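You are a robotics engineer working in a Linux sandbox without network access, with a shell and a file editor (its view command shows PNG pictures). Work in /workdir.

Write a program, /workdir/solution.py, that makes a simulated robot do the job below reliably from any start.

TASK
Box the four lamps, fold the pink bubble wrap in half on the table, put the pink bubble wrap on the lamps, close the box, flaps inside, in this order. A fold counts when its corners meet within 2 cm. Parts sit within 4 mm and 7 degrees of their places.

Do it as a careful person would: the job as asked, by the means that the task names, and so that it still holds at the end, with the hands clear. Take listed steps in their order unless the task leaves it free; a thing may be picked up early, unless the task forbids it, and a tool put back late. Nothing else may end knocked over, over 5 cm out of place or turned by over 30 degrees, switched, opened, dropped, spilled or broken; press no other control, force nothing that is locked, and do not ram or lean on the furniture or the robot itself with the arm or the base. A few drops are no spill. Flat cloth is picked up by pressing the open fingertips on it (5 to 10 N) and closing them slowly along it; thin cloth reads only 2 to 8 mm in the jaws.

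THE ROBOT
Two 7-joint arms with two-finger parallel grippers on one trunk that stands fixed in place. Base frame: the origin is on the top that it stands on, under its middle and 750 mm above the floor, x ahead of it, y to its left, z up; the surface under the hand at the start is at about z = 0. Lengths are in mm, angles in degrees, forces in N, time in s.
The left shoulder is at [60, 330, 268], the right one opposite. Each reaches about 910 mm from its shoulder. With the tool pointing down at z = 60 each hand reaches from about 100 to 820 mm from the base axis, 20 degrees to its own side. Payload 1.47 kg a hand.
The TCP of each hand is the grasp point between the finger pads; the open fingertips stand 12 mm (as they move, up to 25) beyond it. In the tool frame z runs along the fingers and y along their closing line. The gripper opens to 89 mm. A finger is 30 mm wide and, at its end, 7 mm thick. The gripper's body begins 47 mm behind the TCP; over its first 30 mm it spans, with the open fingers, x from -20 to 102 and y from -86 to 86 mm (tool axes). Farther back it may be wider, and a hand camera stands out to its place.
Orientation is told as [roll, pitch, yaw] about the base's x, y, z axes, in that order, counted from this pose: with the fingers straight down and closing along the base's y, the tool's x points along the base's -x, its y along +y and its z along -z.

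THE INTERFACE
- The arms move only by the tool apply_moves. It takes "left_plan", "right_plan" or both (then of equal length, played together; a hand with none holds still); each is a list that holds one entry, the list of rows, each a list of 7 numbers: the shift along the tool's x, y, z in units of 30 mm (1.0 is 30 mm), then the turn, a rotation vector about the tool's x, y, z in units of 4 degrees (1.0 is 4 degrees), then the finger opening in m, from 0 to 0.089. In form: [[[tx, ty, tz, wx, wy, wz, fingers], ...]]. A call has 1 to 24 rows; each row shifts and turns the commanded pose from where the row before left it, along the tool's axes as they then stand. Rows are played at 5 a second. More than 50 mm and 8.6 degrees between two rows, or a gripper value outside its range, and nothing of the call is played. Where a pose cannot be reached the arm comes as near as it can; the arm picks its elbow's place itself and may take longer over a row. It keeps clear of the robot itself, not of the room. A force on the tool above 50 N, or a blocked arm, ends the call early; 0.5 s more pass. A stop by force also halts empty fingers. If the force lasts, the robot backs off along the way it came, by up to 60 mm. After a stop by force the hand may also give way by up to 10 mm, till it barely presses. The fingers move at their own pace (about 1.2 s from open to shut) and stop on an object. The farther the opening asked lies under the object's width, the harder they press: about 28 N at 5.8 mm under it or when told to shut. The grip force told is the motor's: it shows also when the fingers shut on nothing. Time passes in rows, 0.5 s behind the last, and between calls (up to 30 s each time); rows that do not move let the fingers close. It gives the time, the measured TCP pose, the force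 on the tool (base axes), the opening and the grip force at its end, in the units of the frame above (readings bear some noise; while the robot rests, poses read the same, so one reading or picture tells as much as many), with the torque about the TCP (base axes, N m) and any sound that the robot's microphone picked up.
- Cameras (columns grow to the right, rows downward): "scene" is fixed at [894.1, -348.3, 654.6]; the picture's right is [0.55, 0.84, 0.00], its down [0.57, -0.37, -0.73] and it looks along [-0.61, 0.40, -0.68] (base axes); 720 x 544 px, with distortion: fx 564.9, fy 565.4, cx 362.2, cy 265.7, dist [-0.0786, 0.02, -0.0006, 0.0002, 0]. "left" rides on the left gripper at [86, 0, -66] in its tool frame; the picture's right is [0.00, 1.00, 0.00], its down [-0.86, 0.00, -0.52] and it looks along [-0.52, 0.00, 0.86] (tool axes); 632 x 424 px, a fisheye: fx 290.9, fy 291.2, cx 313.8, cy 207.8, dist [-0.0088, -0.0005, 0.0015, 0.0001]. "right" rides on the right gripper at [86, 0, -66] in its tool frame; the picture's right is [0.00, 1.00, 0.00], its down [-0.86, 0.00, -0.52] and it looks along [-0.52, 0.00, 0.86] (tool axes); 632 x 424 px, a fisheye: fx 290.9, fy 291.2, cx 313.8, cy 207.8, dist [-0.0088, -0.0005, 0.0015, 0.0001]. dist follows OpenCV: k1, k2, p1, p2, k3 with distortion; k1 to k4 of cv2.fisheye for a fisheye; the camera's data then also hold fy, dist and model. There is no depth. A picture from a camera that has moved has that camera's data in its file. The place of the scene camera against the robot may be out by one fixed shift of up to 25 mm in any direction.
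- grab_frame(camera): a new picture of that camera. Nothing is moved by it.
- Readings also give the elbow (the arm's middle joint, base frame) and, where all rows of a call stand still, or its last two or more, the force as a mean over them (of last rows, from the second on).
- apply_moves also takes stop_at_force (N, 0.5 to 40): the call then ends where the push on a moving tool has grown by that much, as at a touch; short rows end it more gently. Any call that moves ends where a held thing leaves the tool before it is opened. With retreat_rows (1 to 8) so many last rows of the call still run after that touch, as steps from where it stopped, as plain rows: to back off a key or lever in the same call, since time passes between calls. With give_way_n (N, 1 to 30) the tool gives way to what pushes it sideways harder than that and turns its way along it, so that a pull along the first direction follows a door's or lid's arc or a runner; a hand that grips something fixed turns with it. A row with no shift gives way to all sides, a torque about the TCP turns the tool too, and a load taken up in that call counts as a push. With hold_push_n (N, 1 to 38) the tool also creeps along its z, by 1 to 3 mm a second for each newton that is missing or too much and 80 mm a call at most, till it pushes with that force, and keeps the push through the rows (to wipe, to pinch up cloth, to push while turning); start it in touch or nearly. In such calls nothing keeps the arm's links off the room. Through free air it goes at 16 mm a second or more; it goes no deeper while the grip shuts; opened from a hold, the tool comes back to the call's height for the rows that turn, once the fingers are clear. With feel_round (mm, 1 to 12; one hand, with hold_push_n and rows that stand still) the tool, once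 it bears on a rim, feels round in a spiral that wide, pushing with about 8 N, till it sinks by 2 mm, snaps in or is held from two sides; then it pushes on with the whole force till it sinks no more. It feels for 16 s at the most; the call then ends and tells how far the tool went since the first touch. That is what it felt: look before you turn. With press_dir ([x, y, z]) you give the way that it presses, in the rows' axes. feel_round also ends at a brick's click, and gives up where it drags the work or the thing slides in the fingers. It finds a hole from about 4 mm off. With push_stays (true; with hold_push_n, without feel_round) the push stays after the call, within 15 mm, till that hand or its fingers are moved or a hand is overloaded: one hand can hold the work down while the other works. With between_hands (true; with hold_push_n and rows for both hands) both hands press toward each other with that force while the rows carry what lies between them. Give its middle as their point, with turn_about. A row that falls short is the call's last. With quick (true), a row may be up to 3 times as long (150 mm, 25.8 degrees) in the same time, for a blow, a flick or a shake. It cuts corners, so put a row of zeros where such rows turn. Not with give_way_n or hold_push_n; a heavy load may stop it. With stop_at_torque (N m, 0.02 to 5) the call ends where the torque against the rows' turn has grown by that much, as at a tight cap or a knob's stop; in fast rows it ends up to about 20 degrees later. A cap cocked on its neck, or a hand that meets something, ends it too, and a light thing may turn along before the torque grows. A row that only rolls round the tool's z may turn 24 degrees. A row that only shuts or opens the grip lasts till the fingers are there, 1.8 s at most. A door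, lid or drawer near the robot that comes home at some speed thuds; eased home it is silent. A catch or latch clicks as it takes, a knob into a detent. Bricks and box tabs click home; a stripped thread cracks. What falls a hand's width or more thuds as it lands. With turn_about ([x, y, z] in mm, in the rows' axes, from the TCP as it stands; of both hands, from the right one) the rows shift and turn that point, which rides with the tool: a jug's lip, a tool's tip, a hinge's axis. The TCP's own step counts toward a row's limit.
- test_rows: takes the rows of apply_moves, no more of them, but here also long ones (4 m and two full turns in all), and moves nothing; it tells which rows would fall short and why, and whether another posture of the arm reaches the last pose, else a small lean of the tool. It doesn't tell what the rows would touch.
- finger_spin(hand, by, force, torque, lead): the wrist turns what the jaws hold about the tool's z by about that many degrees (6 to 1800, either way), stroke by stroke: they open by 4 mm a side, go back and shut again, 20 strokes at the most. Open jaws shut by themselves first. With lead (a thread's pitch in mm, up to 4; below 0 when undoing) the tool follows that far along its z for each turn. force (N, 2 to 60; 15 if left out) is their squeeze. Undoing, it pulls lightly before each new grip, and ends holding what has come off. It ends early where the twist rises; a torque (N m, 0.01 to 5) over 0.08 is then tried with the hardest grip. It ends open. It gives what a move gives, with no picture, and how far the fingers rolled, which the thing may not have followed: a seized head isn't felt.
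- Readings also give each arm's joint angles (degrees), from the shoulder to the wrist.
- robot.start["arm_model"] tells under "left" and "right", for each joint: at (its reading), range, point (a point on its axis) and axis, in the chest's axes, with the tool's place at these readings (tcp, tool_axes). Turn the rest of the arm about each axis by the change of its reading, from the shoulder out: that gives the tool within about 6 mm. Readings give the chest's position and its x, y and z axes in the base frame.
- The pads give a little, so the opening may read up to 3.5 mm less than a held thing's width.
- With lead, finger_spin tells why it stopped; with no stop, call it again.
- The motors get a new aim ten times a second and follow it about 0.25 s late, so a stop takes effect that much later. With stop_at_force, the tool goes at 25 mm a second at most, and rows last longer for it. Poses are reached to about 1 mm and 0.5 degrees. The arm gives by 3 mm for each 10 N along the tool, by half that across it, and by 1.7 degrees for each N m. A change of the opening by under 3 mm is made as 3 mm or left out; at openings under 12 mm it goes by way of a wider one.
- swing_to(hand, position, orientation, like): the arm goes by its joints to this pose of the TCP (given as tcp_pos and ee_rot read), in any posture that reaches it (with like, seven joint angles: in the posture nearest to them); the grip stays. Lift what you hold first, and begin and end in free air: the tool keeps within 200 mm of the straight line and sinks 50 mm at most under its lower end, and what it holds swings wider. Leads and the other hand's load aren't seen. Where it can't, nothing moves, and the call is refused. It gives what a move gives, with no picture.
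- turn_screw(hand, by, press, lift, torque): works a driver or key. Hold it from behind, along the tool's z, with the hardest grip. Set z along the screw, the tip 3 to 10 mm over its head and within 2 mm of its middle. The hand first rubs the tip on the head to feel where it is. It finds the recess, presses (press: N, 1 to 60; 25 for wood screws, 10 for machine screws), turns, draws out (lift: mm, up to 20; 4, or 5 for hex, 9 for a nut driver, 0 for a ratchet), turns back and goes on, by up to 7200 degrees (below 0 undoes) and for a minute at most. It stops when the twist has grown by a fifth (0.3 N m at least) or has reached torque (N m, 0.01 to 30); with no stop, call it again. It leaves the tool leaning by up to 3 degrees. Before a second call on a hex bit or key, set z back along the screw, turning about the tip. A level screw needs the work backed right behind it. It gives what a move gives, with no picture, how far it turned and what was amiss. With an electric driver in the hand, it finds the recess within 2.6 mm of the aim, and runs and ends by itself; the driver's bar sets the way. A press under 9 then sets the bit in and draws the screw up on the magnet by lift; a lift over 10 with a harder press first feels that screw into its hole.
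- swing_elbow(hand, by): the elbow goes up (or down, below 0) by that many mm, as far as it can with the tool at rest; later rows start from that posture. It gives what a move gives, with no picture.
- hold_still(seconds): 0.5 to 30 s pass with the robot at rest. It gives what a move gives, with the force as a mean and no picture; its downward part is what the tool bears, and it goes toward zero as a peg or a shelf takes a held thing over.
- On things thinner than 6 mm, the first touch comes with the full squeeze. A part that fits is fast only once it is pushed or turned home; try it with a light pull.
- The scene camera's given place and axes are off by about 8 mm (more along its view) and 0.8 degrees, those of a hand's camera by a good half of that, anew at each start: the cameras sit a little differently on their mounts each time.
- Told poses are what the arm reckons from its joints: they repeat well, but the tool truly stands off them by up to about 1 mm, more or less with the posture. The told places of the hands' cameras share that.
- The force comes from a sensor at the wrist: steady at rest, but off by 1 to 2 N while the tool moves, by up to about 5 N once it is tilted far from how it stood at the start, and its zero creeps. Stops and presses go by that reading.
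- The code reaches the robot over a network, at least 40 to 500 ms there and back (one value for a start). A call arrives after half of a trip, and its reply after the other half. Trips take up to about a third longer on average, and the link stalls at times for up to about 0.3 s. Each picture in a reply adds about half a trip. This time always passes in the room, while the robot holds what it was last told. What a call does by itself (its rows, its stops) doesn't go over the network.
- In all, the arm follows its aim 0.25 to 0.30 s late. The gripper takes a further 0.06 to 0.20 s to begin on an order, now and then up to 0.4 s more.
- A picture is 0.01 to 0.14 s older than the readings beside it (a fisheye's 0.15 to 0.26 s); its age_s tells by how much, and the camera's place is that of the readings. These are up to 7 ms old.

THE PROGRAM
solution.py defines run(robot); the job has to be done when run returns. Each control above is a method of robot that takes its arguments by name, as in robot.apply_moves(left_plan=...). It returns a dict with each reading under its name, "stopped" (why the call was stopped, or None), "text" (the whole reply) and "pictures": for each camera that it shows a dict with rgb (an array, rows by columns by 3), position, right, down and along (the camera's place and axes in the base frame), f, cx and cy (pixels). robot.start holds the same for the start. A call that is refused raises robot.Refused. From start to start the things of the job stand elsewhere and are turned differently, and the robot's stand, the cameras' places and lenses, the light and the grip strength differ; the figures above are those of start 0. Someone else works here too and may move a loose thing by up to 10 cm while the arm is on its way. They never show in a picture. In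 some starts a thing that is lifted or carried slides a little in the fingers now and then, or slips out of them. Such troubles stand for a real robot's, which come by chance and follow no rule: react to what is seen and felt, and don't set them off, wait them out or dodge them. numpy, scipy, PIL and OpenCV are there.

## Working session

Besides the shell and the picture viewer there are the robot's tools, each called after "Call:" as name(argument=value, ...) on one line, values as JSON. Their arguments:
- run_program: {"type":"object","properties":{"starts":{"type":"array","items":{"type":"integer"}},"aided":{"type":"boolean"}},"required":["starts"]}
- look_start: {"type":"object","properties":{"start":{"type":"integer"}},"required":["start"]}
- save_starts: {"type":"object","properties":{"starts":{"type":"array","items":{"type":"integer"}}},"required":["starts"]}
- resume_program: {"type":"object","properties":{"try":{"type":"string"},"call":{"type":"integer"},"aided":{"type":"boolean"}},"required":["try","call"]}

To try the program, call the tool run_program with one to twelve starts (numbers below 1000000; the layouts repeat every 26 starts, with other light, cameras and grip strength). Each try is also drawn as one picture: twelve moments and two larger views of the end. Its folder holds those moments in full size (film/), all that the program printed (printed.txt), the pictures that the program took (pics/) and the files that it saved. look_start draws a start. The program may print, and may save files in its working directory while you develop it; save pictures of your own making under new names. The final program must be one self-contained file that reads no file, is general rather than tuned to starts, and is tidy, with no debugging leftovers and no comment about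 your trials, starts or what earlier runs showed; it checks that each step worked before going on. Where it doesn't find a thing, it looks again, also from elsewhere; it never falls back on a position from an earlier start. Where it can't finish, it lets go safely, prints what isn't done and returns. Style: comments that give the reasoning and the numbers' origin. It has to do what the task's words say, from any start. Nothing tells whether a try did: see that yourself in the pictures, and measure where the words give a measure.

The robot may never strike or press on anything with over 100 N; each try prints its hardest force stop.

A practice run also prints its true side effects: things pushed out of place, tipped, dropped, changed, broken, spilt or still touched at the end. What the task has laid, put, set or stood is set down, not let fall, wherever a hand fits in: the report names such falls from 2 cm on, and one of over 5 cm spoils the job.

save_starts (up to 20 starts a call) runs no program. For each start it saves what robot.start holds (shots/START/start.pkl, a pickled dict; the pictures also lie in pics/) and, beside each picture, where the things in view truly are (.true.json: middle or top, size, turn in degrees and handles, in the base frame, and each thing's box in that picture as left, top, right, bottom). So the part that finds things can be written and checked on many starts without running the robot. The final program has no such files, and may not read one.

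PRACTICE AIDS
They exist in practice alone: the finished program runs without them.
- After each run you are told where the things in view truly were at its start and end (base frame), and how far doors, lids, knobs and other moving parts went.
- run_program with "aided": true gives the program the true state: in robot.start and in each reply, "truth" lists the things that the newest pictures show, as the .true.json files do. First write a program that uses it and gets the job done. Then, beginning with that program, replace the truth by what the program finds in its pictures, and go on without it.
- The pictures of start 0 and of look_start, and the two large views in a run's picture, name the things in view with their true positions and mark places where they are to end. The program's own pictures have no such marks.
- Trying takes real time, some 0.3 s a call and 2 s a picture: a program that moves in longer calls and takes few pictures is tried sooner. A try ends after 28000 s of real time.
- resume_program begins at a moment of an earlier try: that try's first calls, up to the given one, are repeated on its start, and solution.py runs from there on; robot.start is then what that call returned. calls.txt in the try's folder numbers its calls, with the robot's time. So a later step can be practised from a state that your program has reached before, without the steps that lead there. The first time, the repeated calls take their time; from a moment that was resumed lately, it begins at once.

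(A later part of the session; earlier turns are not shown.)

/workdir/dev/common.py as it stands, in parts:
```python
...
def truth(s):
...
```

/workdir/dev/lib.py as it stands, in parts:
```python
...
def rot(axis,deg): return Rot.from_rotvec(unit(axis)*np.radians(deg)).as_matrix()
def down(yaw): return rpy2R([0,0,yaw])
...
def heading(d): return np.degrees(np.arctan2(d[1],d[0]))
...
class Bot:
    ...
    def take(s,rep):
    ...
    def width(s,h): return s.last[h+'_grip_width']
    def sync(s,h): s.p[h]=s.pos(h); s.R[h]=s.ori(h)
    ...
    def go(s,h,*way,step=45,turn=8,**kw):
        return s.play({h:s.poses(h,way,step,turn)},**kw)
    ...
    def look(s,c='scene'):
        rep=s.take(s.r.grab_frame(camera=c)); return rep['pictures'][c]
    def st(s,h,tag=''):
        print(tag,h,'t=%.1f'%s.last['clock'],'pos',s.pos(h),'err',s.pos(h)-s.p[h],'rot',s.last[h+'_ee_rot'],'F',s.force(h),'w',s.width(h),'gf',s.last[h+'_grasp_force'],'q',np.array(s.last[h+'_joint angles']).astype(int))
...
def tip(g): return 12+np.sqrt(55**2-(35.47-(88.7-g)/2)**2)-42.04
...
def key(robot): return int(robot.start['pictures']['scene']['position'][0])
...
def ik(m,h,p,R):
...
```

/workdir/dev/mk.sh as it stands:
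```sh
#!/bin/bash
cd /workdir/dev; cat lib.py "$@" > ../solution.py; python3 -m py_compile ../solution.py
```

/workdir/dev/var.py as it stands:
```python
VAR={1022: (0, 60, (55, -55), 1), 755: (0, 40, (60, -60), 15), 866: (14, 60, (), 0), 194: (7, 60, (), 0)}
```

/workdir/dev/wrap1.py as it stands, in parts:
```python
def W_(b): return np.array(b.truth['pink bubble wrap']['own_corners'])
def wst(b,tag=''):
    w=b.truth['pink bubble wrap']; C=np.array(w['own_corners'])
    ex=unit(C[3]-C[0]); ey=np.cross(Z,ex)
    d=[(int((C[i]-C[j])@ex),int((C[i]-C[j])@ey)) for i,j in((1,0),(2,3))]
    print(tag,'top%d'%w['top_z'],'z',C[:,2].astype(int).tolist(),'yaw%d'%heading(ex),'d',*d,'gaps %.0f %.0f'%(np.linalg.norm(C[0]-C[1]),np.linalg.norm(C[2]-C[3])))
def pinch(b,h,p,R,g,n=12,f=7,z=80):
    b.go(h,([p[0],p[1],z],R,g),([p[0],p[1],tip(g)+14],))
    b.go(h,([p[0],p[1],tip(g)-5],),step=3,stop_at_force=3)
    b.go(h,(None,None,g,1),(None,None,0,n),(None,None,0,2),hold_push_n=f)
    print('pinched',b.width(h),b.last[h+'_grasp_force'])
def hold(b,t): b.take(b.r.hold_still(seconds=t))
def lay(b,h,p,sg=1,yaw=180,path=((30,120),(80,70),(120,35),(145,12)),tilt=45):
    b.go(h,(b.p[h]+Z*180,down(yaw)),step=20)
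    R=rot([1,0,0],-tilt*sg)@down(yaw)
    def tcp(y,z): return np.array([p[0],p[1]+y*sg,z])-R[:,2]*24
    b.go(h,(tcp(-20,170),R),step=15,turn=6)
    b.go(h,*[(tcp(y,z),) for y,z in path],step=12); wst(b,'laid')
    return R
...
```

Call:
run_program(starts=[9,22,24,35], aided=true)

```text
start 9: the program ran to its end; ended at 109 s after 26 calls; force stops 0; side effects: none; picture: runs/032_start9/film.png
truly, at the start (base frame, mm): mailer box middle [296.0, -216.0, 30.0], turned -95.0 degrees; long wrapped lamp middle [280.0, 202.0, 21.0], turned -91.0 degrees; short wrapped lamp middle [310.0, 130.0, 21.0], turned -88.0 degrees; long wrapped lamp middle [307.0, 63.0, 21.0], turned -88.0 degrees; long wrapped lamp middle [345.0, -4.0, 21.0], turned -88.0 degrees; pink bubble wrap middle [540.0, 65.0, 2.0], its own corners [[458.0, 220.0, 2.0], [457.0, -90.0, 3.0], [622.0, -90.0, 2.0], [623.0, 220.0, 2.0]], 100% lying open; table top [350.0, 0.0, 0.0], turned -90.0 degrees; lamps top [296.0, -216.0, 45.0], turned -95.0 degrees; mailer box lid middle [475.0, -233.0, 60.0], turned to 180.9 degrees (shut 0.0, open 180.0); mailer box left flap middle [311.0, -80.0, 58.0], turned to 180.1 degrees (shut 0.0, open 180.0); mailer box tuck flap middle [568.0, -241.0, 74.0], turned to 68.0 degrees (shut 90.0, open 0.0); mailer box right flap middle [286.0, -349.0, 76.0], turned to 152.1 degrees (shut 0.0, open 180.0); white weighing tray middle [295.0, 308.0, 13.0], turned -90.0 degrees; green pass sticker middle [350.0, 408.0, 1.0], turned -70.0 degrees; green pass sticker middle [300.0, 405.0, 1.0], turned -80.0 degrees; sticker sheet middle [300.0, 405.0, 0.0], turned -86.0 degrees
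truly, at the end (base frame, mm): mailer box middle [296.0, -216.0, 30.0], turned -95.0 degrees; long wrapped lamp middle [280.0, 202.0, 21.0], turned -91.0 degrees; short wrapped lamp middle [310.0, 130.0, 21.0], turned -88.0 degrees; long wrapped lamp middle [307.0, 63.0, 21.0], turned -88.0 degrees; long wrapped lamp middle [345.0, -4.0, 21.0], turned -88.0 degrees; pink bubble wrap middle [546.0, 171.0, 13.0], its own corners [[454.0, 106.0, 2.0], [488.0, 88.0, 7.0], [649.0, 122.0, 3.0], [619.0, 99.0, 2.0]], 51% lying open; table top [350.0, 0.0, 0.0], turned -90.0 degrees; lamps top [296.0, -216.0, 45.0], turned -95.0 degrees; mailer box right flap middle [286.0, -349.0, 76.0], turned to 152.1 degrees (shut 0.0, open 180.0); marker pen middle [460.0, 420.0, 9.0], turned -70.0 degrees; packing card middle [580.0, 470.0, 1.0], turned -2.0 degrees; mailer box lid middle [475.0, -233.0, 60.0], turned to 180.9 degrees (shut 0.0, open 180.0); white weighing tray middle [295.0, 308.0, 13.0], turned -90.0 degrees; green pass sticker middle [350.0, 408.0, 1.0], turned -70.0 degrees; mailer box left flap middle [311.0, -80.0, 58.0], turned to 180.1 degrees (shut 0.0, open 180.0); rubber stamp middle [710.0, 480.0, 39.0], turned -80.0 degrees
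truly, parts that move: mailer box lid turns from 0 (shut) to 180 (open) degrees: 180.9 at the start, 180.9 to 180.9 on the way, 180.9 at the end; mailer box left flap turns from 0 (shut) to 180 (open) degrees: 180.1 at the start, 180.1 to 180.1 on the way, 180.1 at the end; mailer box tuck flap turns from 90 (shut) to 0 (open) degrees: 68 at the start, 68 to 68 on the way, 68 at the end; mailer box right flap turns from 0 (shut) to 180 (open) degrees: 152.1 at the start, 152.1 to 152.1 on the way, 152.1 at the end
(0, 60, (55, -55), 1)
swing [ 28  16   0 101   0  62  28] 0.0
 left t=6.7 pos [539.9  65.1 199.6] err [-0.1  0.1 -0.4] rot [-0.1, -0.2, -180.0] F [-0.4  0.1  0. ] w 88.8 gf 0.0 q [ 28  16   0 100   0  63  29]
pinched 6.8 13.8
creased top21 z [2, 3, 2, 2] yaw2 d (5, -292) (4, -283) gaps 292 283
[[454, 203, 2], [470, -89, 3], [634, -74, 2], [619, 209, 2]]
wait top21 z [2, 3, 2, 2] yaw2 d (5, -292) (4, -283) gaps 292 283
wait top21 z [2, 3, 2, 2] yaw2 d (5, -292) (4, -283) gaps 292 283
pinched 10.8 21.3
creased top16 z [2, 3, 2, 2] yaw4 d (0, -282) (0, -278) gaps 283 279
[[451, 195, 2], [471, -87, 3], [635, -71, 2], [615, 207, 2]]
pinched 8.4 7.1
laid top28 z [2, 7, 6, 2] yaw-1 d (29, -21) (25, 16) gaps 37 31
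released top39 z [2, 7, 3, 2] yaw-2 d (34, -16) (28, 24) gaps 39 38
wait top39 z [2, 7, 3, 2] yaw-2 d (34, -16) (28, 24) gaps 39 38
wait top39 z [2, 7, 3, 2] yaw-2 d (34, -16) (28, 24) gaps 39 38

start 22: the program ran to its end; ended at 54 s after 14 calls; force stops 0; side effects: none; picture: runs/032_start22/film.png
truly, at the start (base frame, mm): mailer box middle [385.0, -196.0, 30.0], turned -95.0 degrees; long wrapped lamp middle [351.0, 259.0, 21.0], turned -84.0 degrees; short wrapped lamp middle [349.0, 186.0, 21.0], turned -89.0 degrees; long wrapped lamp middle [318.0, 110.0, 21.0], turned -87.0 degrees; long wrapped lamp middle [247.0, 6.0, 21.0], turned -68.0 degrees; pink bubble wrap middle [540.0, 115.0, 2.0], its own corners [[458.0, 270.0, 2.0], [458.0, -40.0, 3.0], [622.0, -40.0, 2.0], [622.0, 270.0, 2.0]], 100% lying open; table top [350.0, 50.0, 0.0], turned -90.0 degrees; lamps top [385.0, -196.0, 45.0], turned -95.0 degrees; mailer box left flap middle [399.0, -60.0, 58.0], turned to 180.1 degrees (shut 0.0, open 180.0); mailer box lid middle [564.0, -212.0, 60.0], turned to 180.9 degrees (shut 0.0, open 180.0); mailer box tuck flap middle [657.0, -219.0, 74.0], turned to 68.0 degrees (shut 90.0, open 0.0); white weighing tray middle [295.0, 358.0, 13.0], turned -90.0 degrees; mailer box right flap middle [376.0, -329.0, 76.0], turned to 152.1 degrees (shut 0.0, open 180.0); marker pen middle [460.0, 470.0, 9.0], turned -70.0 degrees; green pass sticker middle [350.0, 459.0, 1.0], turned -70.0 degrees; green pass sticker middle [300.0, 455.0, 1.0], turned -80.0 degrees
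truly, at the end (base frame, mm): mailer box middle [385.0, -196.0, 30.0], turned -95.0 degrees; long wrapped lamp middle [351.0, 259.0, 21.0], turned -84.0 degrees; short wrapped lamp middle [349.0, 186.0, 21.0], turned -89.0 degrees; long wrapped lamp middle [318.0, 110.0, 21.0], turned -87.0 degrees; long wrapped lamp middle [247.0, 6.0, 21.0], turned -68.0 degrees; pink bubble wrap middle [540.0, 211.0, 16.0], its own corners [[452.0, 157.0, 2.0], [466.0, 126.0, 3.0], [630.0, 142.0, 7.0], [616.0, 148.0, 2.0]], 48% lying open; table top [350.0, 50.0, 0.0], turned -90.0 degrees; lamps top [385.0, -196.0, 45.0], turned -95.0 degrees; mailer box right flap middle [376.0, -329.0, 76.0], turned to 152.1 degrees (shut 0.0, open 180.0); marker pen middle [460.0, 470.0, 9.0], turned -70.0 degrees; packing card middle [580.0, 520.0, 1.0], turned -2.0 degrees; white weighing tray middle [295.0, 358.0, 13.0], turned -90.0 degrees; green pass sticker middle [350.0, 459.0, 1.0], turned -70.0 degrees; rubber stamp middle [710.0, 530.0, 39.0], turned -80.0 degrees; green pass sticker middle [300.0, 455.0, 1.0], turned -80.0 degrees; sticker sheet middle [300.0, 455.0, 0.0], turned -86.0 degrees
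truly, parts that move: mailer box left flap turns from 0 (shut) to 180 (open) degrees: 180.1 at the start, 180.1 to 180.1 on the way, 180.1 at the end; mailer box lid turns from 0 (shut) to 180 (open) degrees: 180.9 at the start, 180.9 to 180.9 on the way, 180.9 at the end; mailer box tuck flap turns from 90 (shut) to 0 (open) degrees: 68 at the start, 68 to 68 on the way, 68 at the end; mailer box right flap turns from 0 (shut) to 180 (open) degrees: 152.1 at the start, 152.1 to 152.1 on the way, 152.1 at the end
(7, 60, (), 0)
swing [ 24  12   0 106   0  61  24] 0.0
 left t=6.5 pos [539.7 114.8 199.9] err [-0.3 -0.2 -0.1] rot [-0.1, 0.2, 179.8] F [ 0.  -0.1  0.1] w 88.8 gf 0.0 q [ 23  11   0 107   0  60  24]
pinched 7.2 11.7
laid top33 z [2, 7, 7, 2] yaw-3 d (9, -12) (7, 7) gaps 17 12
released top45 z [2, 3, 7, 2] yaw-3 d (15, -30) (14, -5) gaps 34 16
wait top45 z [2, 3, 7, 2] yaw-3 d (15, -30) (14, -5) gaps 34 16
wait top45 z [2, 3, 7, 2] yaw-3 d (15, -30) (14, -5) gaps 34 16

start 24: the program ran to its end; ended at 59 s after 14 calls; force stops 0; side effects: none; picture: runs/032_start24/film.png
truly, at the start (base frame, mm): mailer box middle [333.0, -185.0, 30.0], turned -94.0 degrees; long wrapped lamp middle [291.0, 263.0, 21.0], turned -88.0 degrees; short wrapped lamp middle [287.0, 175.0, 21.0], turned -91.0 degrees; long wrapped lamp middle [346.0, 112.0, 21.0], turned -93.0 degrees; long wrapped lamp middle [351.0, 9.0, 21.0], turned -119.0 degrees; pink bubble wrap middle [540.0, 115.0, 2.0], its own corners [[458.0, 270.0, 2.0], [458.0, -40.0, 3.0], [622.0, -40.0, 2.0], [623.0, 270.0, 2.0]], 100% lying open; table top [350.0, 50.0, 0.0], turned -90.0 degrees; lamps top [333.0, -185.0, 45.0], turned -94.0 degrees; mailer box lid middle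 [513.0, -197.0, 60.0], turned to 180.9 degrees (shut 0.0, open 180.0); mailer box left flap middle [345.0, -49.0, 58.0], turned to 180.1 degrees (shut 0.0, open 180.0); mailer box tuck flap middle [606.0, -203.0, 74.0], turned to 68.0 degrees (shut 90.0, open 0.0); mailer box right flap middle [327.0, -318.0, 76.0], turned to 152.1 degrees (shut 0.0, open 180.0); white weighing tray middle [295.0, 358.0, 13.0], turned -90.0 degrees; green pass sticker middle [350.0, 458.0, 1.0], turned -70.0 degrees; marker pen middle [460.0, 470.0, 9.0], turned -70.0 degrees; green pass sticker middle [300.0, 455.0, 1.0], turned -80.0 degrees
truly, at the end (base frame, mm): mailer box middle [333.0, -185.0, 30.0], turned -94.0 degrees; long wrapped lamp middle [291.0, 263.0, 21.0], turned -88.0 degrees; short wrapped lamp middle [287.0, 175.0, 21.0], turned -91.0 degrees; long wrapped lamp middle [346.0, 112.0, 21.0], turned -93.0 degrees; long wrapped lamp middle [351.0, 9.0, 21.0], turned -119.0 degrees; pink bubble wrap middle [539.0, 221.0, 16.0], its own corners [[465.0, 148.0, 2.0], [449.0, 157.0, 7.0], [614.0, 162.0, 7.0], [630.0, 149.0, 2.0]], 49% lying open; table top [350.0, 50.0, 0.0], turned -90.0 degrees; lamps top [333.0, -185.0, 45.0], turned -94.0 degrees; mailer box right flap middle [327.0, -318.0, 76.0], turned to 152.1 degrees (shut 0.0, open 180.0); marker pen middle [460.0, 470.0, 9.0], turned -70.0 degrees; packing card middle [580.0, 520.0, 1.0], turned -2.0 degrees; white weighing tray middle [295.0, 358.0, 13.0], turned -90.0 degrees; green pass sticker middle [350.0, 458.0, 1.0], turned -70.0 degrees; mailer box lid middle [513.0, -197.0, 60.0], turned to 180.9 degrees (shut 0.0, open 180.0); rubber stamp middle [710.0, 530.0, 39.0], turned -80.0 degrees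; green pass sticker middle [300.0, 455.0, 1.0], turned -80.0 degrees
truly, parts that move: mailer box lid turns from 0 (shut) to 180 (open) degrees: 180.9 at the start, 180.9 to 180.9 on the way, 180.9 at the end; mailer box left flap turns from 0 (shut) to 180 (open) degrees: 180.1 at the start, 180.1 to 180.1 on the way, 180.1 at the end; mailer box tuck flap turns from 90 (shut) to 0 (open) degrees: 68 at the start, 68 to 68 on the way, 68 at the end; mailer box right flap turns from 0 (shut) to 180 (open) degrees: 152.1 at the start, 152.1 to 152.1 on the way, 152.1 at the end
(14, 60, (), 0)
swing [ 24  12   0 106   0  61  24] 0.0
 left t=6.5 pos [540.6 115.2 200.5] err [0.4 0.2 0.5] rot [-0.1, -0.1, 179.9] F [-0.3  0.   0.2] w 88.8 gf 0.1 q [ 23  12   0 106   0  61  24]
pinched 7.1 12.8
laid top34 z [2, 8, 7, 2] yaw0 d (-18, 0) (-19, -2) gaps 20 20
released top46 z [2, 5, 6, 2] yaw0 d (-15, -6) (-15, -2) gaps 17 16
wait top46 z [2, 7, 7, 2] yaw0 d (-15, 9) (-15, 13) gaps 19 21
wait top46 z [2, 7, 7, 2] yaw0 d (-15, 9) (-15, 13) gaps 19 21

start 35: the program ran to its end; ended at 124 s after 26 calls; force stops 0; side effects: none; picture: runs/032_start35/film.png
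truly, at the start (base frame, mm): mailer box middle [296.0, -216.0, 30.0], turned -95.0 degrees; long wrapped lamp middle [280.0, 202.0, 21.0], turned -91.0 degrees; short wrapped lamp middle [310.0, 130.0, 21.0], turned -88.0 degrees; long wrapped lamp middle [307.0, 63.0, 21.0], turned -88.0 degrees; long wrapped lamp middle [345.0, -4.0, 21.0], turned -88.0 degrees; pink bubble wrap middle [540.0, 65.0, 2.0], its own corners [[458.0, 220.0, 2.0], [457.0, -90.0, 3.0], [622.0, -90.0, 2.0], [623.0, 220.0, 2.0]], 100% lying open; table top [350.0, 0.0, 0.0], turned -90.0 degrees; lamps top [296.0, -216.0, 45.0], turned -95.0 degrees; mailer box left flap middle [311.0, -80.0, 58.0], turned to 180.1 degrees (shut 0.0, open 180.0); mailer box lid middle [475.0, -233.0, 60.0], turned to 180.9 degrees (shut 0.0, open 180.0); mailer box tuck flap middle [568.0, -241.0, 74.0], turned to 68.0 degrees (shut 90.0, open 0.0); mailer box right flap middle [286.0, -349.0, 76.0], turned to 152.1 degrees (shut 0.0, open 180.0); white weighing tray middle [295.0, 308.0, 13.0], turned -90.0 degrees; green pass sticker middle [350.0, 408.0, 1.0], turned -70.0 degrees; green pass sticker middle [300.0, 405.0, 1.0], turned -80.0 degrees; sticker sheet middle [300.0, 405.0, 0.0], turned -86.0 degrees
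truly, at the end (base frame, mm): mailer box middle [296.0, -216.0, 30.0], turned -95.0 degrees; long wrapped lamp middle [280.0, 202.0, 21.0], turned -91.0 degrees; short wrapped lamp middle [310.0, 130.0, 21.0], turned -88.0 degrees; long wrapped lamp middle [307.0, 63.0, 21.0], turned -88.0 degrees; long wrapped lamp middle [345.0, -4.0, 21.0], turned -88.0 degrees; pink bubble wrap middle [541.0, 164.0, 13.0], its own corners [[450.0, 98.0, 2.0], [464.0, 94.0, 7.0], [629.0, 104.0, 6.0], [615.0, 84.0, 2.0]], 48% lying open; table top [350.0, 0.0, 0.0], turned -90.0 degrees; lamps top [296.0, -216.0, 45.0], turned -95.0 degrees; mailer box right flap middle [286.0, -349.0, 76.0], turned to 152.1 degrees (shut 0.0, open 180.0); marker pen middle [460.0, 420.0, 9.0], turned -70.0 degrees; packing card middle [580.0, 470.0, 1.0], turned -2.0 degrees; mailer box lid middle [475.0, -233.0, 60.0], turned to 180.9 degrees (shut 0.0, open 180.0); white weighing tray middle [295.0, 308.0, 13.0], turned -90.0 degrees; green pass sticker middle [350.0, 408.0, 1.0], turned -70.0 degrees; rubber stamp middle [710.0, 480.0, 39.0], turned -80.0 degrees; mailer box left flap middle [311.0, -80.0, 58.0], turned to 180.1 degrees (shut 0.0, open 180.0)
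truly, parts that move: mailer box left flap turns from 0 (shut) to 180 (open) degrees: 180.1 at the start, 180.1 to 180.1 on the way, 180.1 at the end; mailer box lid turns from 0 (shut) to 180 (open) degrees: 180.9 at the start, 180.9 to 180.9 on the way, 180.9 at the end; mailer box tuck flap turns from 90 (shut) to 0 (open) degrees: 68 at the start, 68 to 68 on the way, 68 at the end; mailer box right flap turns from 0 (shut) to 180 (open) degrees: 152.1 at the start, 152.1 to 152.1 on the way, 152.1 at the end
(0, 40, (60, -60), 15)
swing [ 28  16   0 101   0  62  28] 0.0
 left t=5.5 pos [540.1  65.2 200.1] err [0.1 0.2 0.1] rot [-0.1, 0.0, -179.9] F [-0.1  0.  -0.1] w 88.8 gf 0.2 q [ 29  16   0 101   0  62  29]
pinched 5.7 19.6
creased top13 z [2, 3, 2, 2] yaw-1 d (3, -295) (3, -290) gaps 295 290
[[462, 210, 2], [457, -85, 3], [622, -85, 2], [627, 205, 2]]
wait top13 z [2, 3, 2, 2] yaw-1 d (3, -295) (3, -290) gaps 295 290
wait top13 z [2, 3, 2, 2] yaw-1 d (3, -295) (3, -290) gaps 295 290
pinched 6.9 23.0
creased top20 z [2, 3, 2, 2] yaw2 d (0, -287) (0, -281) gaps 287 281
[[454, 205, 2], [468, -82, 3], [632, -68, 2], [618, 213, 2]]
pinched 6.3 27.8
laid top24 z [2, 7, 7, 2] yaw-5 d (14, -11) (11, 13) gaps 19 18
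released top41 z [2, 7, 6, 2] yaw-4 d (14, -2) (12, 21) gaps 15 25
wait top41 z [2, 7, 6, 2] yaw-4 d (14, -2) (12, 21) gaps 15 25
wait top41 z [2, 7, 6, 2] yaw-4 d (14, -2) (12, 21) gaps 15 25
```

```bash
cd /workdir; python3 - <<'E'
import cv2,numpy as np,glob
fs=[f for s in (9,35) for f in sorted(glob.glob(f'runs/032_start{s}/pics/*_left.png')) if '000_' not in f]; print(fs)
ims=[]
for f in fs:
    im=cv2.imread(f)[0:300,60:570]; im=cv2.resize(im,None,fx=1.8,fy=1.8,interpolation=cv2.INTER_CUBIC); im=np.clip((im.astype(float)-50)*2,0,255).astype(np.uint8); ims.append(im)
cv2.imwrite('dev/a.png',np.vstack([np.hstack(ims[i:i+2]) for i in (0,2)]))
E
```

```text
['runs/032_start9/pics/022_left.png', 'runs/032_start9/pics/033_left.png', 'runs/032_start35/pics/022_left.png', 'runs/032_start35/pics/034_left.png']
```

View /workdir/dev/a.png

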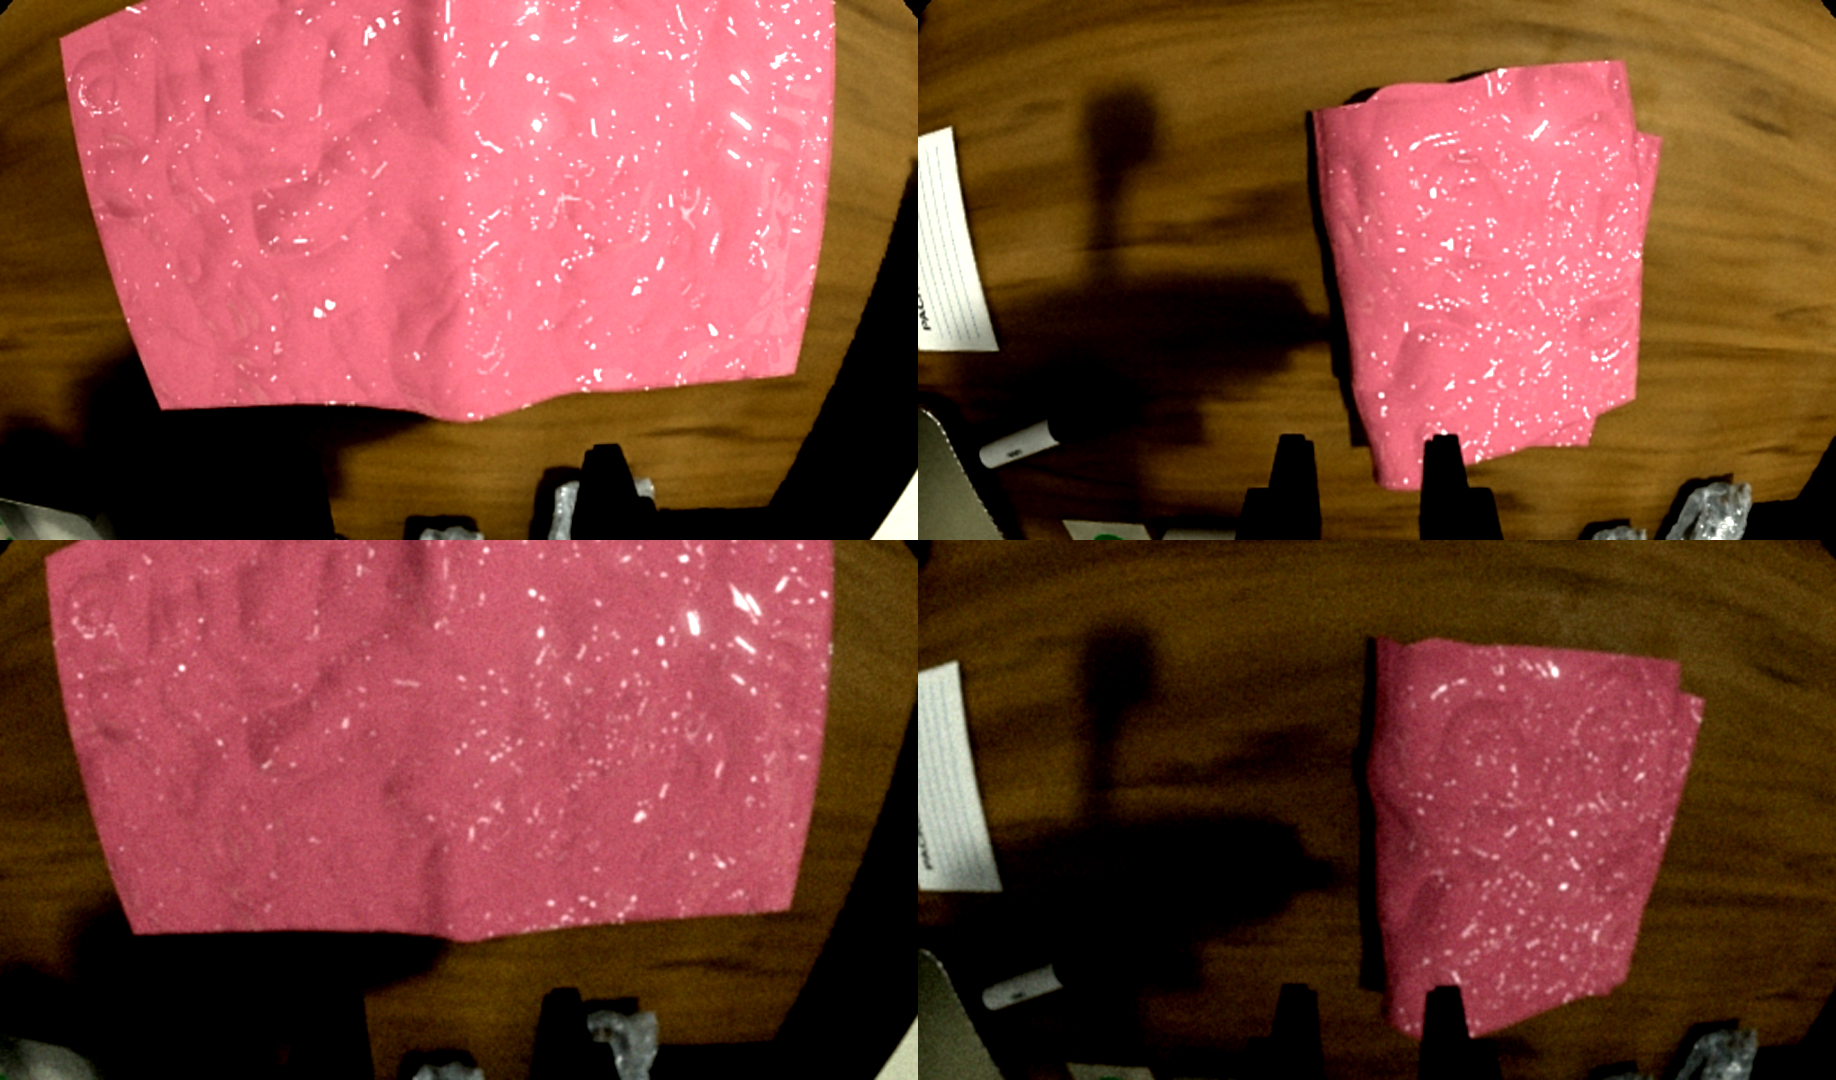

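```bash
cd /workdir; cat runs/032_start24/calls.txt | cut -c1-120; cat > dev/e17.py <<'E'
def nose(b):
    w=b.truth['pink bubble wrap']; C=np.array(w['corners']); C=C[np.argsort(C[:,1])][2:]; C=C[np.argsort(C[:,0])]
    return C.mean(0),heading(C[1]-C[0])
def tilted(t,yaw=180): return rot(Z,yaw-180)@rot([1,0,0],-t)@down(180)
def lowtip(R,g):
    y=R[:,1]*np.sign(R[1,1])
    return R[:,2]*tip(g)+y*g/2
def release(b,h,R,g=70):
    f=b.p[h]+lowtip(R,7)
    b.go(h,*[(f-lowtip(R,k),R,k) for k in np.linspace(7,g,9)[1:]]); wst(b,' open')
    b.go(h,(b.p[h]+[0,35,2],),(b.p[h]+[0,45,80],),step=12); wst(b,'released')
def run(robot):
    b=Bot(robot); h='left'; b.g[h]=0; R=b.R[h]; b.look(); b.st(h); wst(b,'laid'); t0=b.p[h]+R[:,2]*24
    release(b,h,R); hold(b,3); b.look(h); wst(b,'wait'); print(b.truth['pink bubble wrap']['corners'],t0)
    for depth in (15,25):
        n,a=nose(b); R=tilted(45,180+a); g=66
        f=np.array([n[0],n[1]-depth,7])
        b.go(h,(f-lowtip(R,g)+[0,45,60],R,g),(f-lowtip(R,g)+[0,40,0],),step=20); b.go(h,(f-lowtip(R,g),),step=8); wst(b,' under'); b.st(h); b.look()
        b.go(h,*[(f-lowtip(R,k),R,k) for k in np.linspace(g,7,9)[1:]],(None,None,0,3)); wst(b,' gripped %.1f'%b.width(h)); b.look()
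        p=b.p[h].copy()
        b.go(h,(p+[0,-40,60],),(p+[0,-120,170],),step=15); wst(b,' lifted'); b.look()
        b.go(h,*[(p+[0,y-145,z-12],) for y,z in ((30,120),(80,70),(120,35),(145,12))],step=12); wst(b,'laid')
        release(b,h,R); hold(b,3); b.look(h); wst(b,'wait')
E
dev/mk.sh wrap1.py e17.py
```

```text
1 1.8 s apply_moves
2 6.5 s swing_to
3 6.8 s grab_frame
4 9.0 s apply_moves
5 11.0 s apply_moves
6 21.9 s apply_moves
7 24.6 s apply_moves
8 27.3 s apply_moves
9 32.3 s apply_moves
10 33.8 s apply_moves
11 36.8 s apply_moves
12 37.2 s grab_frame
13 43.2 s hold_still
14 59.1 s hold_still
```

Call:
resume_program(try="runs/032_start24", call=9, aided=true)

```text
start 24: the program ran to its end; ended at 99 s after 29 calls; force stops 0; side effects: none; picture: runs/033_start24/film.png
truly, at the start (base frame, mm): mailer box middle [333.0, -185.0, 30.0], turned -94.0 degrees; long wrapped lamp middle [291.0, 263.0, 21.0], turned -88.0 degrees; short wrapped lamp middle [287.0, 175.0, 21.0], turned -91.0 degrees; long wrapped lamp middle [346.0, 112.0, 21.0], turned -93.0 degrees; long wrapped lamp middle [351.0, 9.0, 21.0], turned -119.0 degrees; pink bubble wrap middle [540.0, 115.0, 2.0], its own corners [[458.0, 270.0, 2.0], [458.0, -40.0, 3.0], [622.0, -40.0, 2.0], [623.0, 270.0, 2.0]], 100% lying open; table top [350.0, 50.0, 0.0], turned -90.0 degrees; lamps top [333.0, -185.0, 45.0], turned -94.0 degrees; mailer box lid middle [513.0, -197.0, 60.0], turned to 180.9 degrees (shut 0.0, open 180.0); mailer box left flap middle [345.0, -49.0, 58.0], turned to 180.1 degrees (shut 0.0, open 180.0); mailer box tuck flap middle [606.0, -203.0, 74.0], turned to 68.0 degrees (shut 90.0, open 0.0); mailer box right flap middle [327.0, -318.0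, 76.0], turned to 152.1 degrees (shut 0.0, open 180.0); white weighing tray middle [295.0, 358.0, 13.0], turned -90.0 degrees; green pass sticker middle [350.0, 458.0, 1.0], turned -70.0 degrees; marker pen middle [460.0, 470.0, 9.0], turned -70.0 degrees; green pass sticker middle [300.0, 455.0, 1.0], turned -80.0 degrees
truly, at the end (base frame, mm): mailer box middle [333.0, -185.0, 30.0], turned -94.0 degrees; long wrapped lamp middle [291.0, 263.0, 21.0], turned -88.0 degrees; short wrapped lamp middle [287.0, 175.0, 21.0], turned -91.0 degrees; long wrapped lamp middle [346.0, 112.0, 21.0], turned -93.0 degrees; long wrapped lamp middle [351.0, 9.0, 21.0], turned -119.0 degrees; pink bubble wrap middle [540.0, 198.0, 15.0], its own corners [[466.0, 126.0, 2.0], [457.0, 128.0, 7.0], [621.0, 149.0, 7.0], [631.0, 127.0, 2.0]], 50% lying open; table top [350.0, 50.0, 0.0], turned -90.0 degrees; lamps top [333.0, -185.0, 45.0], turned -94.0 degrees; mailer box right flap middle [327.0, -318.0, 76.0], turned to 152.1 degrees (shut 0.0, open 180.0); marker pen middle [460.0, 470.0, 9.0], turned -70.0 degrees; packing card middle [580.0, 520.0, 1.0], turned -2.0 degrees; white weighing tray middle [295.0, 358.0, 13.0], turned -90.0 degrees; green pass sticker middle [350.0, 458.0, 1.0], turned -70.0 degrees; mailer box lid middle [513.0, -197.0, 60.0], turned to 180.9 degrees (shut 0.0, open 180.0); green pass sticker middle [300.0, 455.0, 1.0], turned -80.0 degrees; sticker sheet middle [300.0, 455.0, 0.0], turned -86.0 degrees
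truly, parts that move: mailer box lid turns from 0 (shut) to 180 (open) degrees: 180.9 at the start, 180.9 to 180.9 on the way, 180.9 at the end; mailer box left flap turns from 0 (shut) to 180 (open) degrees: 180.1 at the start, 180.1 to 180.1 on the way, 180.1 at the end; mailer box tuck flap turns from 90 (shut) to 0 (open) degrees: 68 at the start, 68 to 68 on the way, 68 at the end; mailer box right flap turns from 0 (shut) to 180 (open) degrees: 152.1 at the start, 152.1 to 152.1 on the way, 152.1 at the end
 left t=32.3 pos [539.1 278.3  24.7] err [0. 0. 0.] rot [45.0, -0.3, 179.9] F [ 0.4 -0.2 -0.1] w 7.1 gf 12.6 q [ -7  30  -2 117  56  58 -52]
laid top34 z [2, 9, 8, 2] yaw0 d (-19, 0) (-19, -2) gaps 20 20
 open top47 z [2, 2, 2, 2] yaw0 d (-15, -13) (-15, -11) gaps 21 19
released top47 z [2, 2, 3, 2] yaw0 d (-15, -12) (-15, -10) gaps 20 19
wait top47 z [2, 2, 3, 2] yaw0 d (-15, -12) (-15, -10) gaps 20 19
[[629.0, 138.0, 2.0], [627.0, 255.0, 21.0], [457.0, 258.0, 28.0], [448.0, 127.0, 2.0]] [539.  261.3   7.7]
 under top48 z [2, 2, 3, 2] yaw-1 d (-14, -11) (-14, -8) gaps 19 17
 left t=46.8 pos [541.1 230.8  43.7] err [-0.7 -1.1 -0.3] rot [44.7, -0.1, 178.8] F [-0.1  0.2 -0.2] w 65.5 gf 0.0 q [ -3  27  -1 118  57  56 -49]
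 gripped 7.1 top43 z [2, 7, 7, 2] yaw0 d (-12, -7) (-12, 1) gaps 15 13
 lifted top204 z [83, 102, 114, 74] yaw5 d (-16, -19) (-13, -37) gaps 32 56
laid top43 z [2, 7, 7, 2] yaw0 d (-6, -8) (-8, 5) gaps 12 11
 open top44 z [2, 3, 6, 2] yaw0 d (-8, -21) (-8, -10) gaps 22 13
released top44 z [2, 7, 7, 2] yaw0 d (-9, 2) (-10, 14) gaps 11 18
wait top44 z [2, 7, 7, 2] yaw0 d (-9, 2) (-10, 14) gaps 11 18
 under top46 z [2, 7, 7, 2] yaw0 d (-11, -1) (-12, 8) gaps 13 16
 left t=74.8 pos [538.6 227.4  43.3] err [-0.2 -0.5 -0.7] rot [44.7, 0.0, -178.7] F [0.4 0.6 0.1] w 66.0 gf 0.1 q [ -2  26  -1 121  60  54 -49]
 gripped 7.1 top42 z [2, 7, 7, 2] yaw0 d (-8, -3) (-10, 11) gaps 11 16
 lifted top198 z [89, 96, 110, 61] yaw13 d (-12, -1) (-18, -36) gaps 14 62
laid top28 z [2, 7, 7, 2] yaw0 d (-6, -5) (-7, 15) gaps 10 18
 open top41 z [2, 5, 11, 2] yaw0 d (-7, -17) (-8, 2) gaps 19 12
released top40 z [2, 7, 7, 2] yaw0 d (-8, 2) (-9, 22) gaps 10 25
wait top40 z [2, 7, 7, 2] yaw0 d (-8, 2) (-9, 22) gaps 10 25
```

```bash
cd /workdir; cat >> dev/wrap1.py <<'E'
def nose(b):
    w=b.truth['pink bubble wrap']; C=np.array(w['corners']); C=C[np.argsort(C[:,1])][2:]; C=C[np.argsort(C[:,0])]
    return C.mean(0),heading(C[1]-C[0])
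def tilted(t,yaw=180): return rot(Z,yaw-180)@rot([1,0,0],-t)@down(180)
def lowtip(R,g):
    y=R[:,1]*np.sign(R[1,1])
    return R[:,2]*tip(g)+y*g/2
def release(b,h,R,g=70,out=0.7):
    f=b.p[h]+lowtip(R,7)
    b.go(h,*[(f-lowtip(R,k)+[0,out*max(0,k-15),0],R,k) for k in np.linspace(7,g,9)[1:]])
    b.go(h,(b.p[h]+[0,15,2],),(b.p[h]+[0,25,80],),step=20)
E
cat > dev/e18.py <<'E'
def run(robot):
    b=Bot(robot); h='left'
    psi,g,dx,dy,da=VAR[key(robot)]; print(VAR[key(robot)])
    p=W_(b).mean(0)+[dx,dy,0]
    b.go('right',([330,-300,300],down(0))); 
    b.take(b.r.swing_to(hand=h,position=[p[0],p[1],200],orientation=[0,0,180],like=[float(x) for x in ik(b.model[h],h,np.array([p[0],p[1],200]),down(180))[0]])); b.sync(h)
    pinch(b,h,p,down(180+psi),g)
    R=lay(b,h,p); release(b,h,R); hold(b,2); wst(b,'TABLE')
    n,a=nose(b); R=tilted(45,180+a+da); g=66
    f=np.array([n[0],n[1]-18,7])
    b.go(h,(f-lowtip(R,g)+[0,45,60],R,g),(f-lowtip(R,g)+[0,40,0],),step=20); b.go(h,(f-lowtip(R,g),),step=8)
    b.go(h,*[(f-lowtip(R,k),R,k) for k in np.linspace(g,7,9)[1:]],(None,None,0,3)); w=b.width(h)
    p=b.p[h].copy()
    b.go(h,(p+[0,-40,60],),(p+[0,-120,170],),step=15)
    b.go(h,*[(p+[0,y-145,z-12],) for y,z in ((30,120),(80,70),(120,35),(145,12))],step=12)
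    release(b,h,R); hold(b,2); wst(b,'AGAIN a%d w%.1f'%(a,w))
E
python3 - <<'E'
K={9:1022,35:755,24:866,22:194,6:413,32:977}
V={9:(11,60,0,3,0),35:(11,60,2,5,8),24:(13,60,-2,4,8),22:(11,60,0,1,8),6:(9,75,0,3,8),32:(14,48,0,3,8)}
open('/workdir/dev/var.py','w').write('VAR=%r\n'%{K[s]:v for s,v in V.items()})
E
dev/mk.sh var.py wrap1.py e18.py
```

```text
(no output)
```

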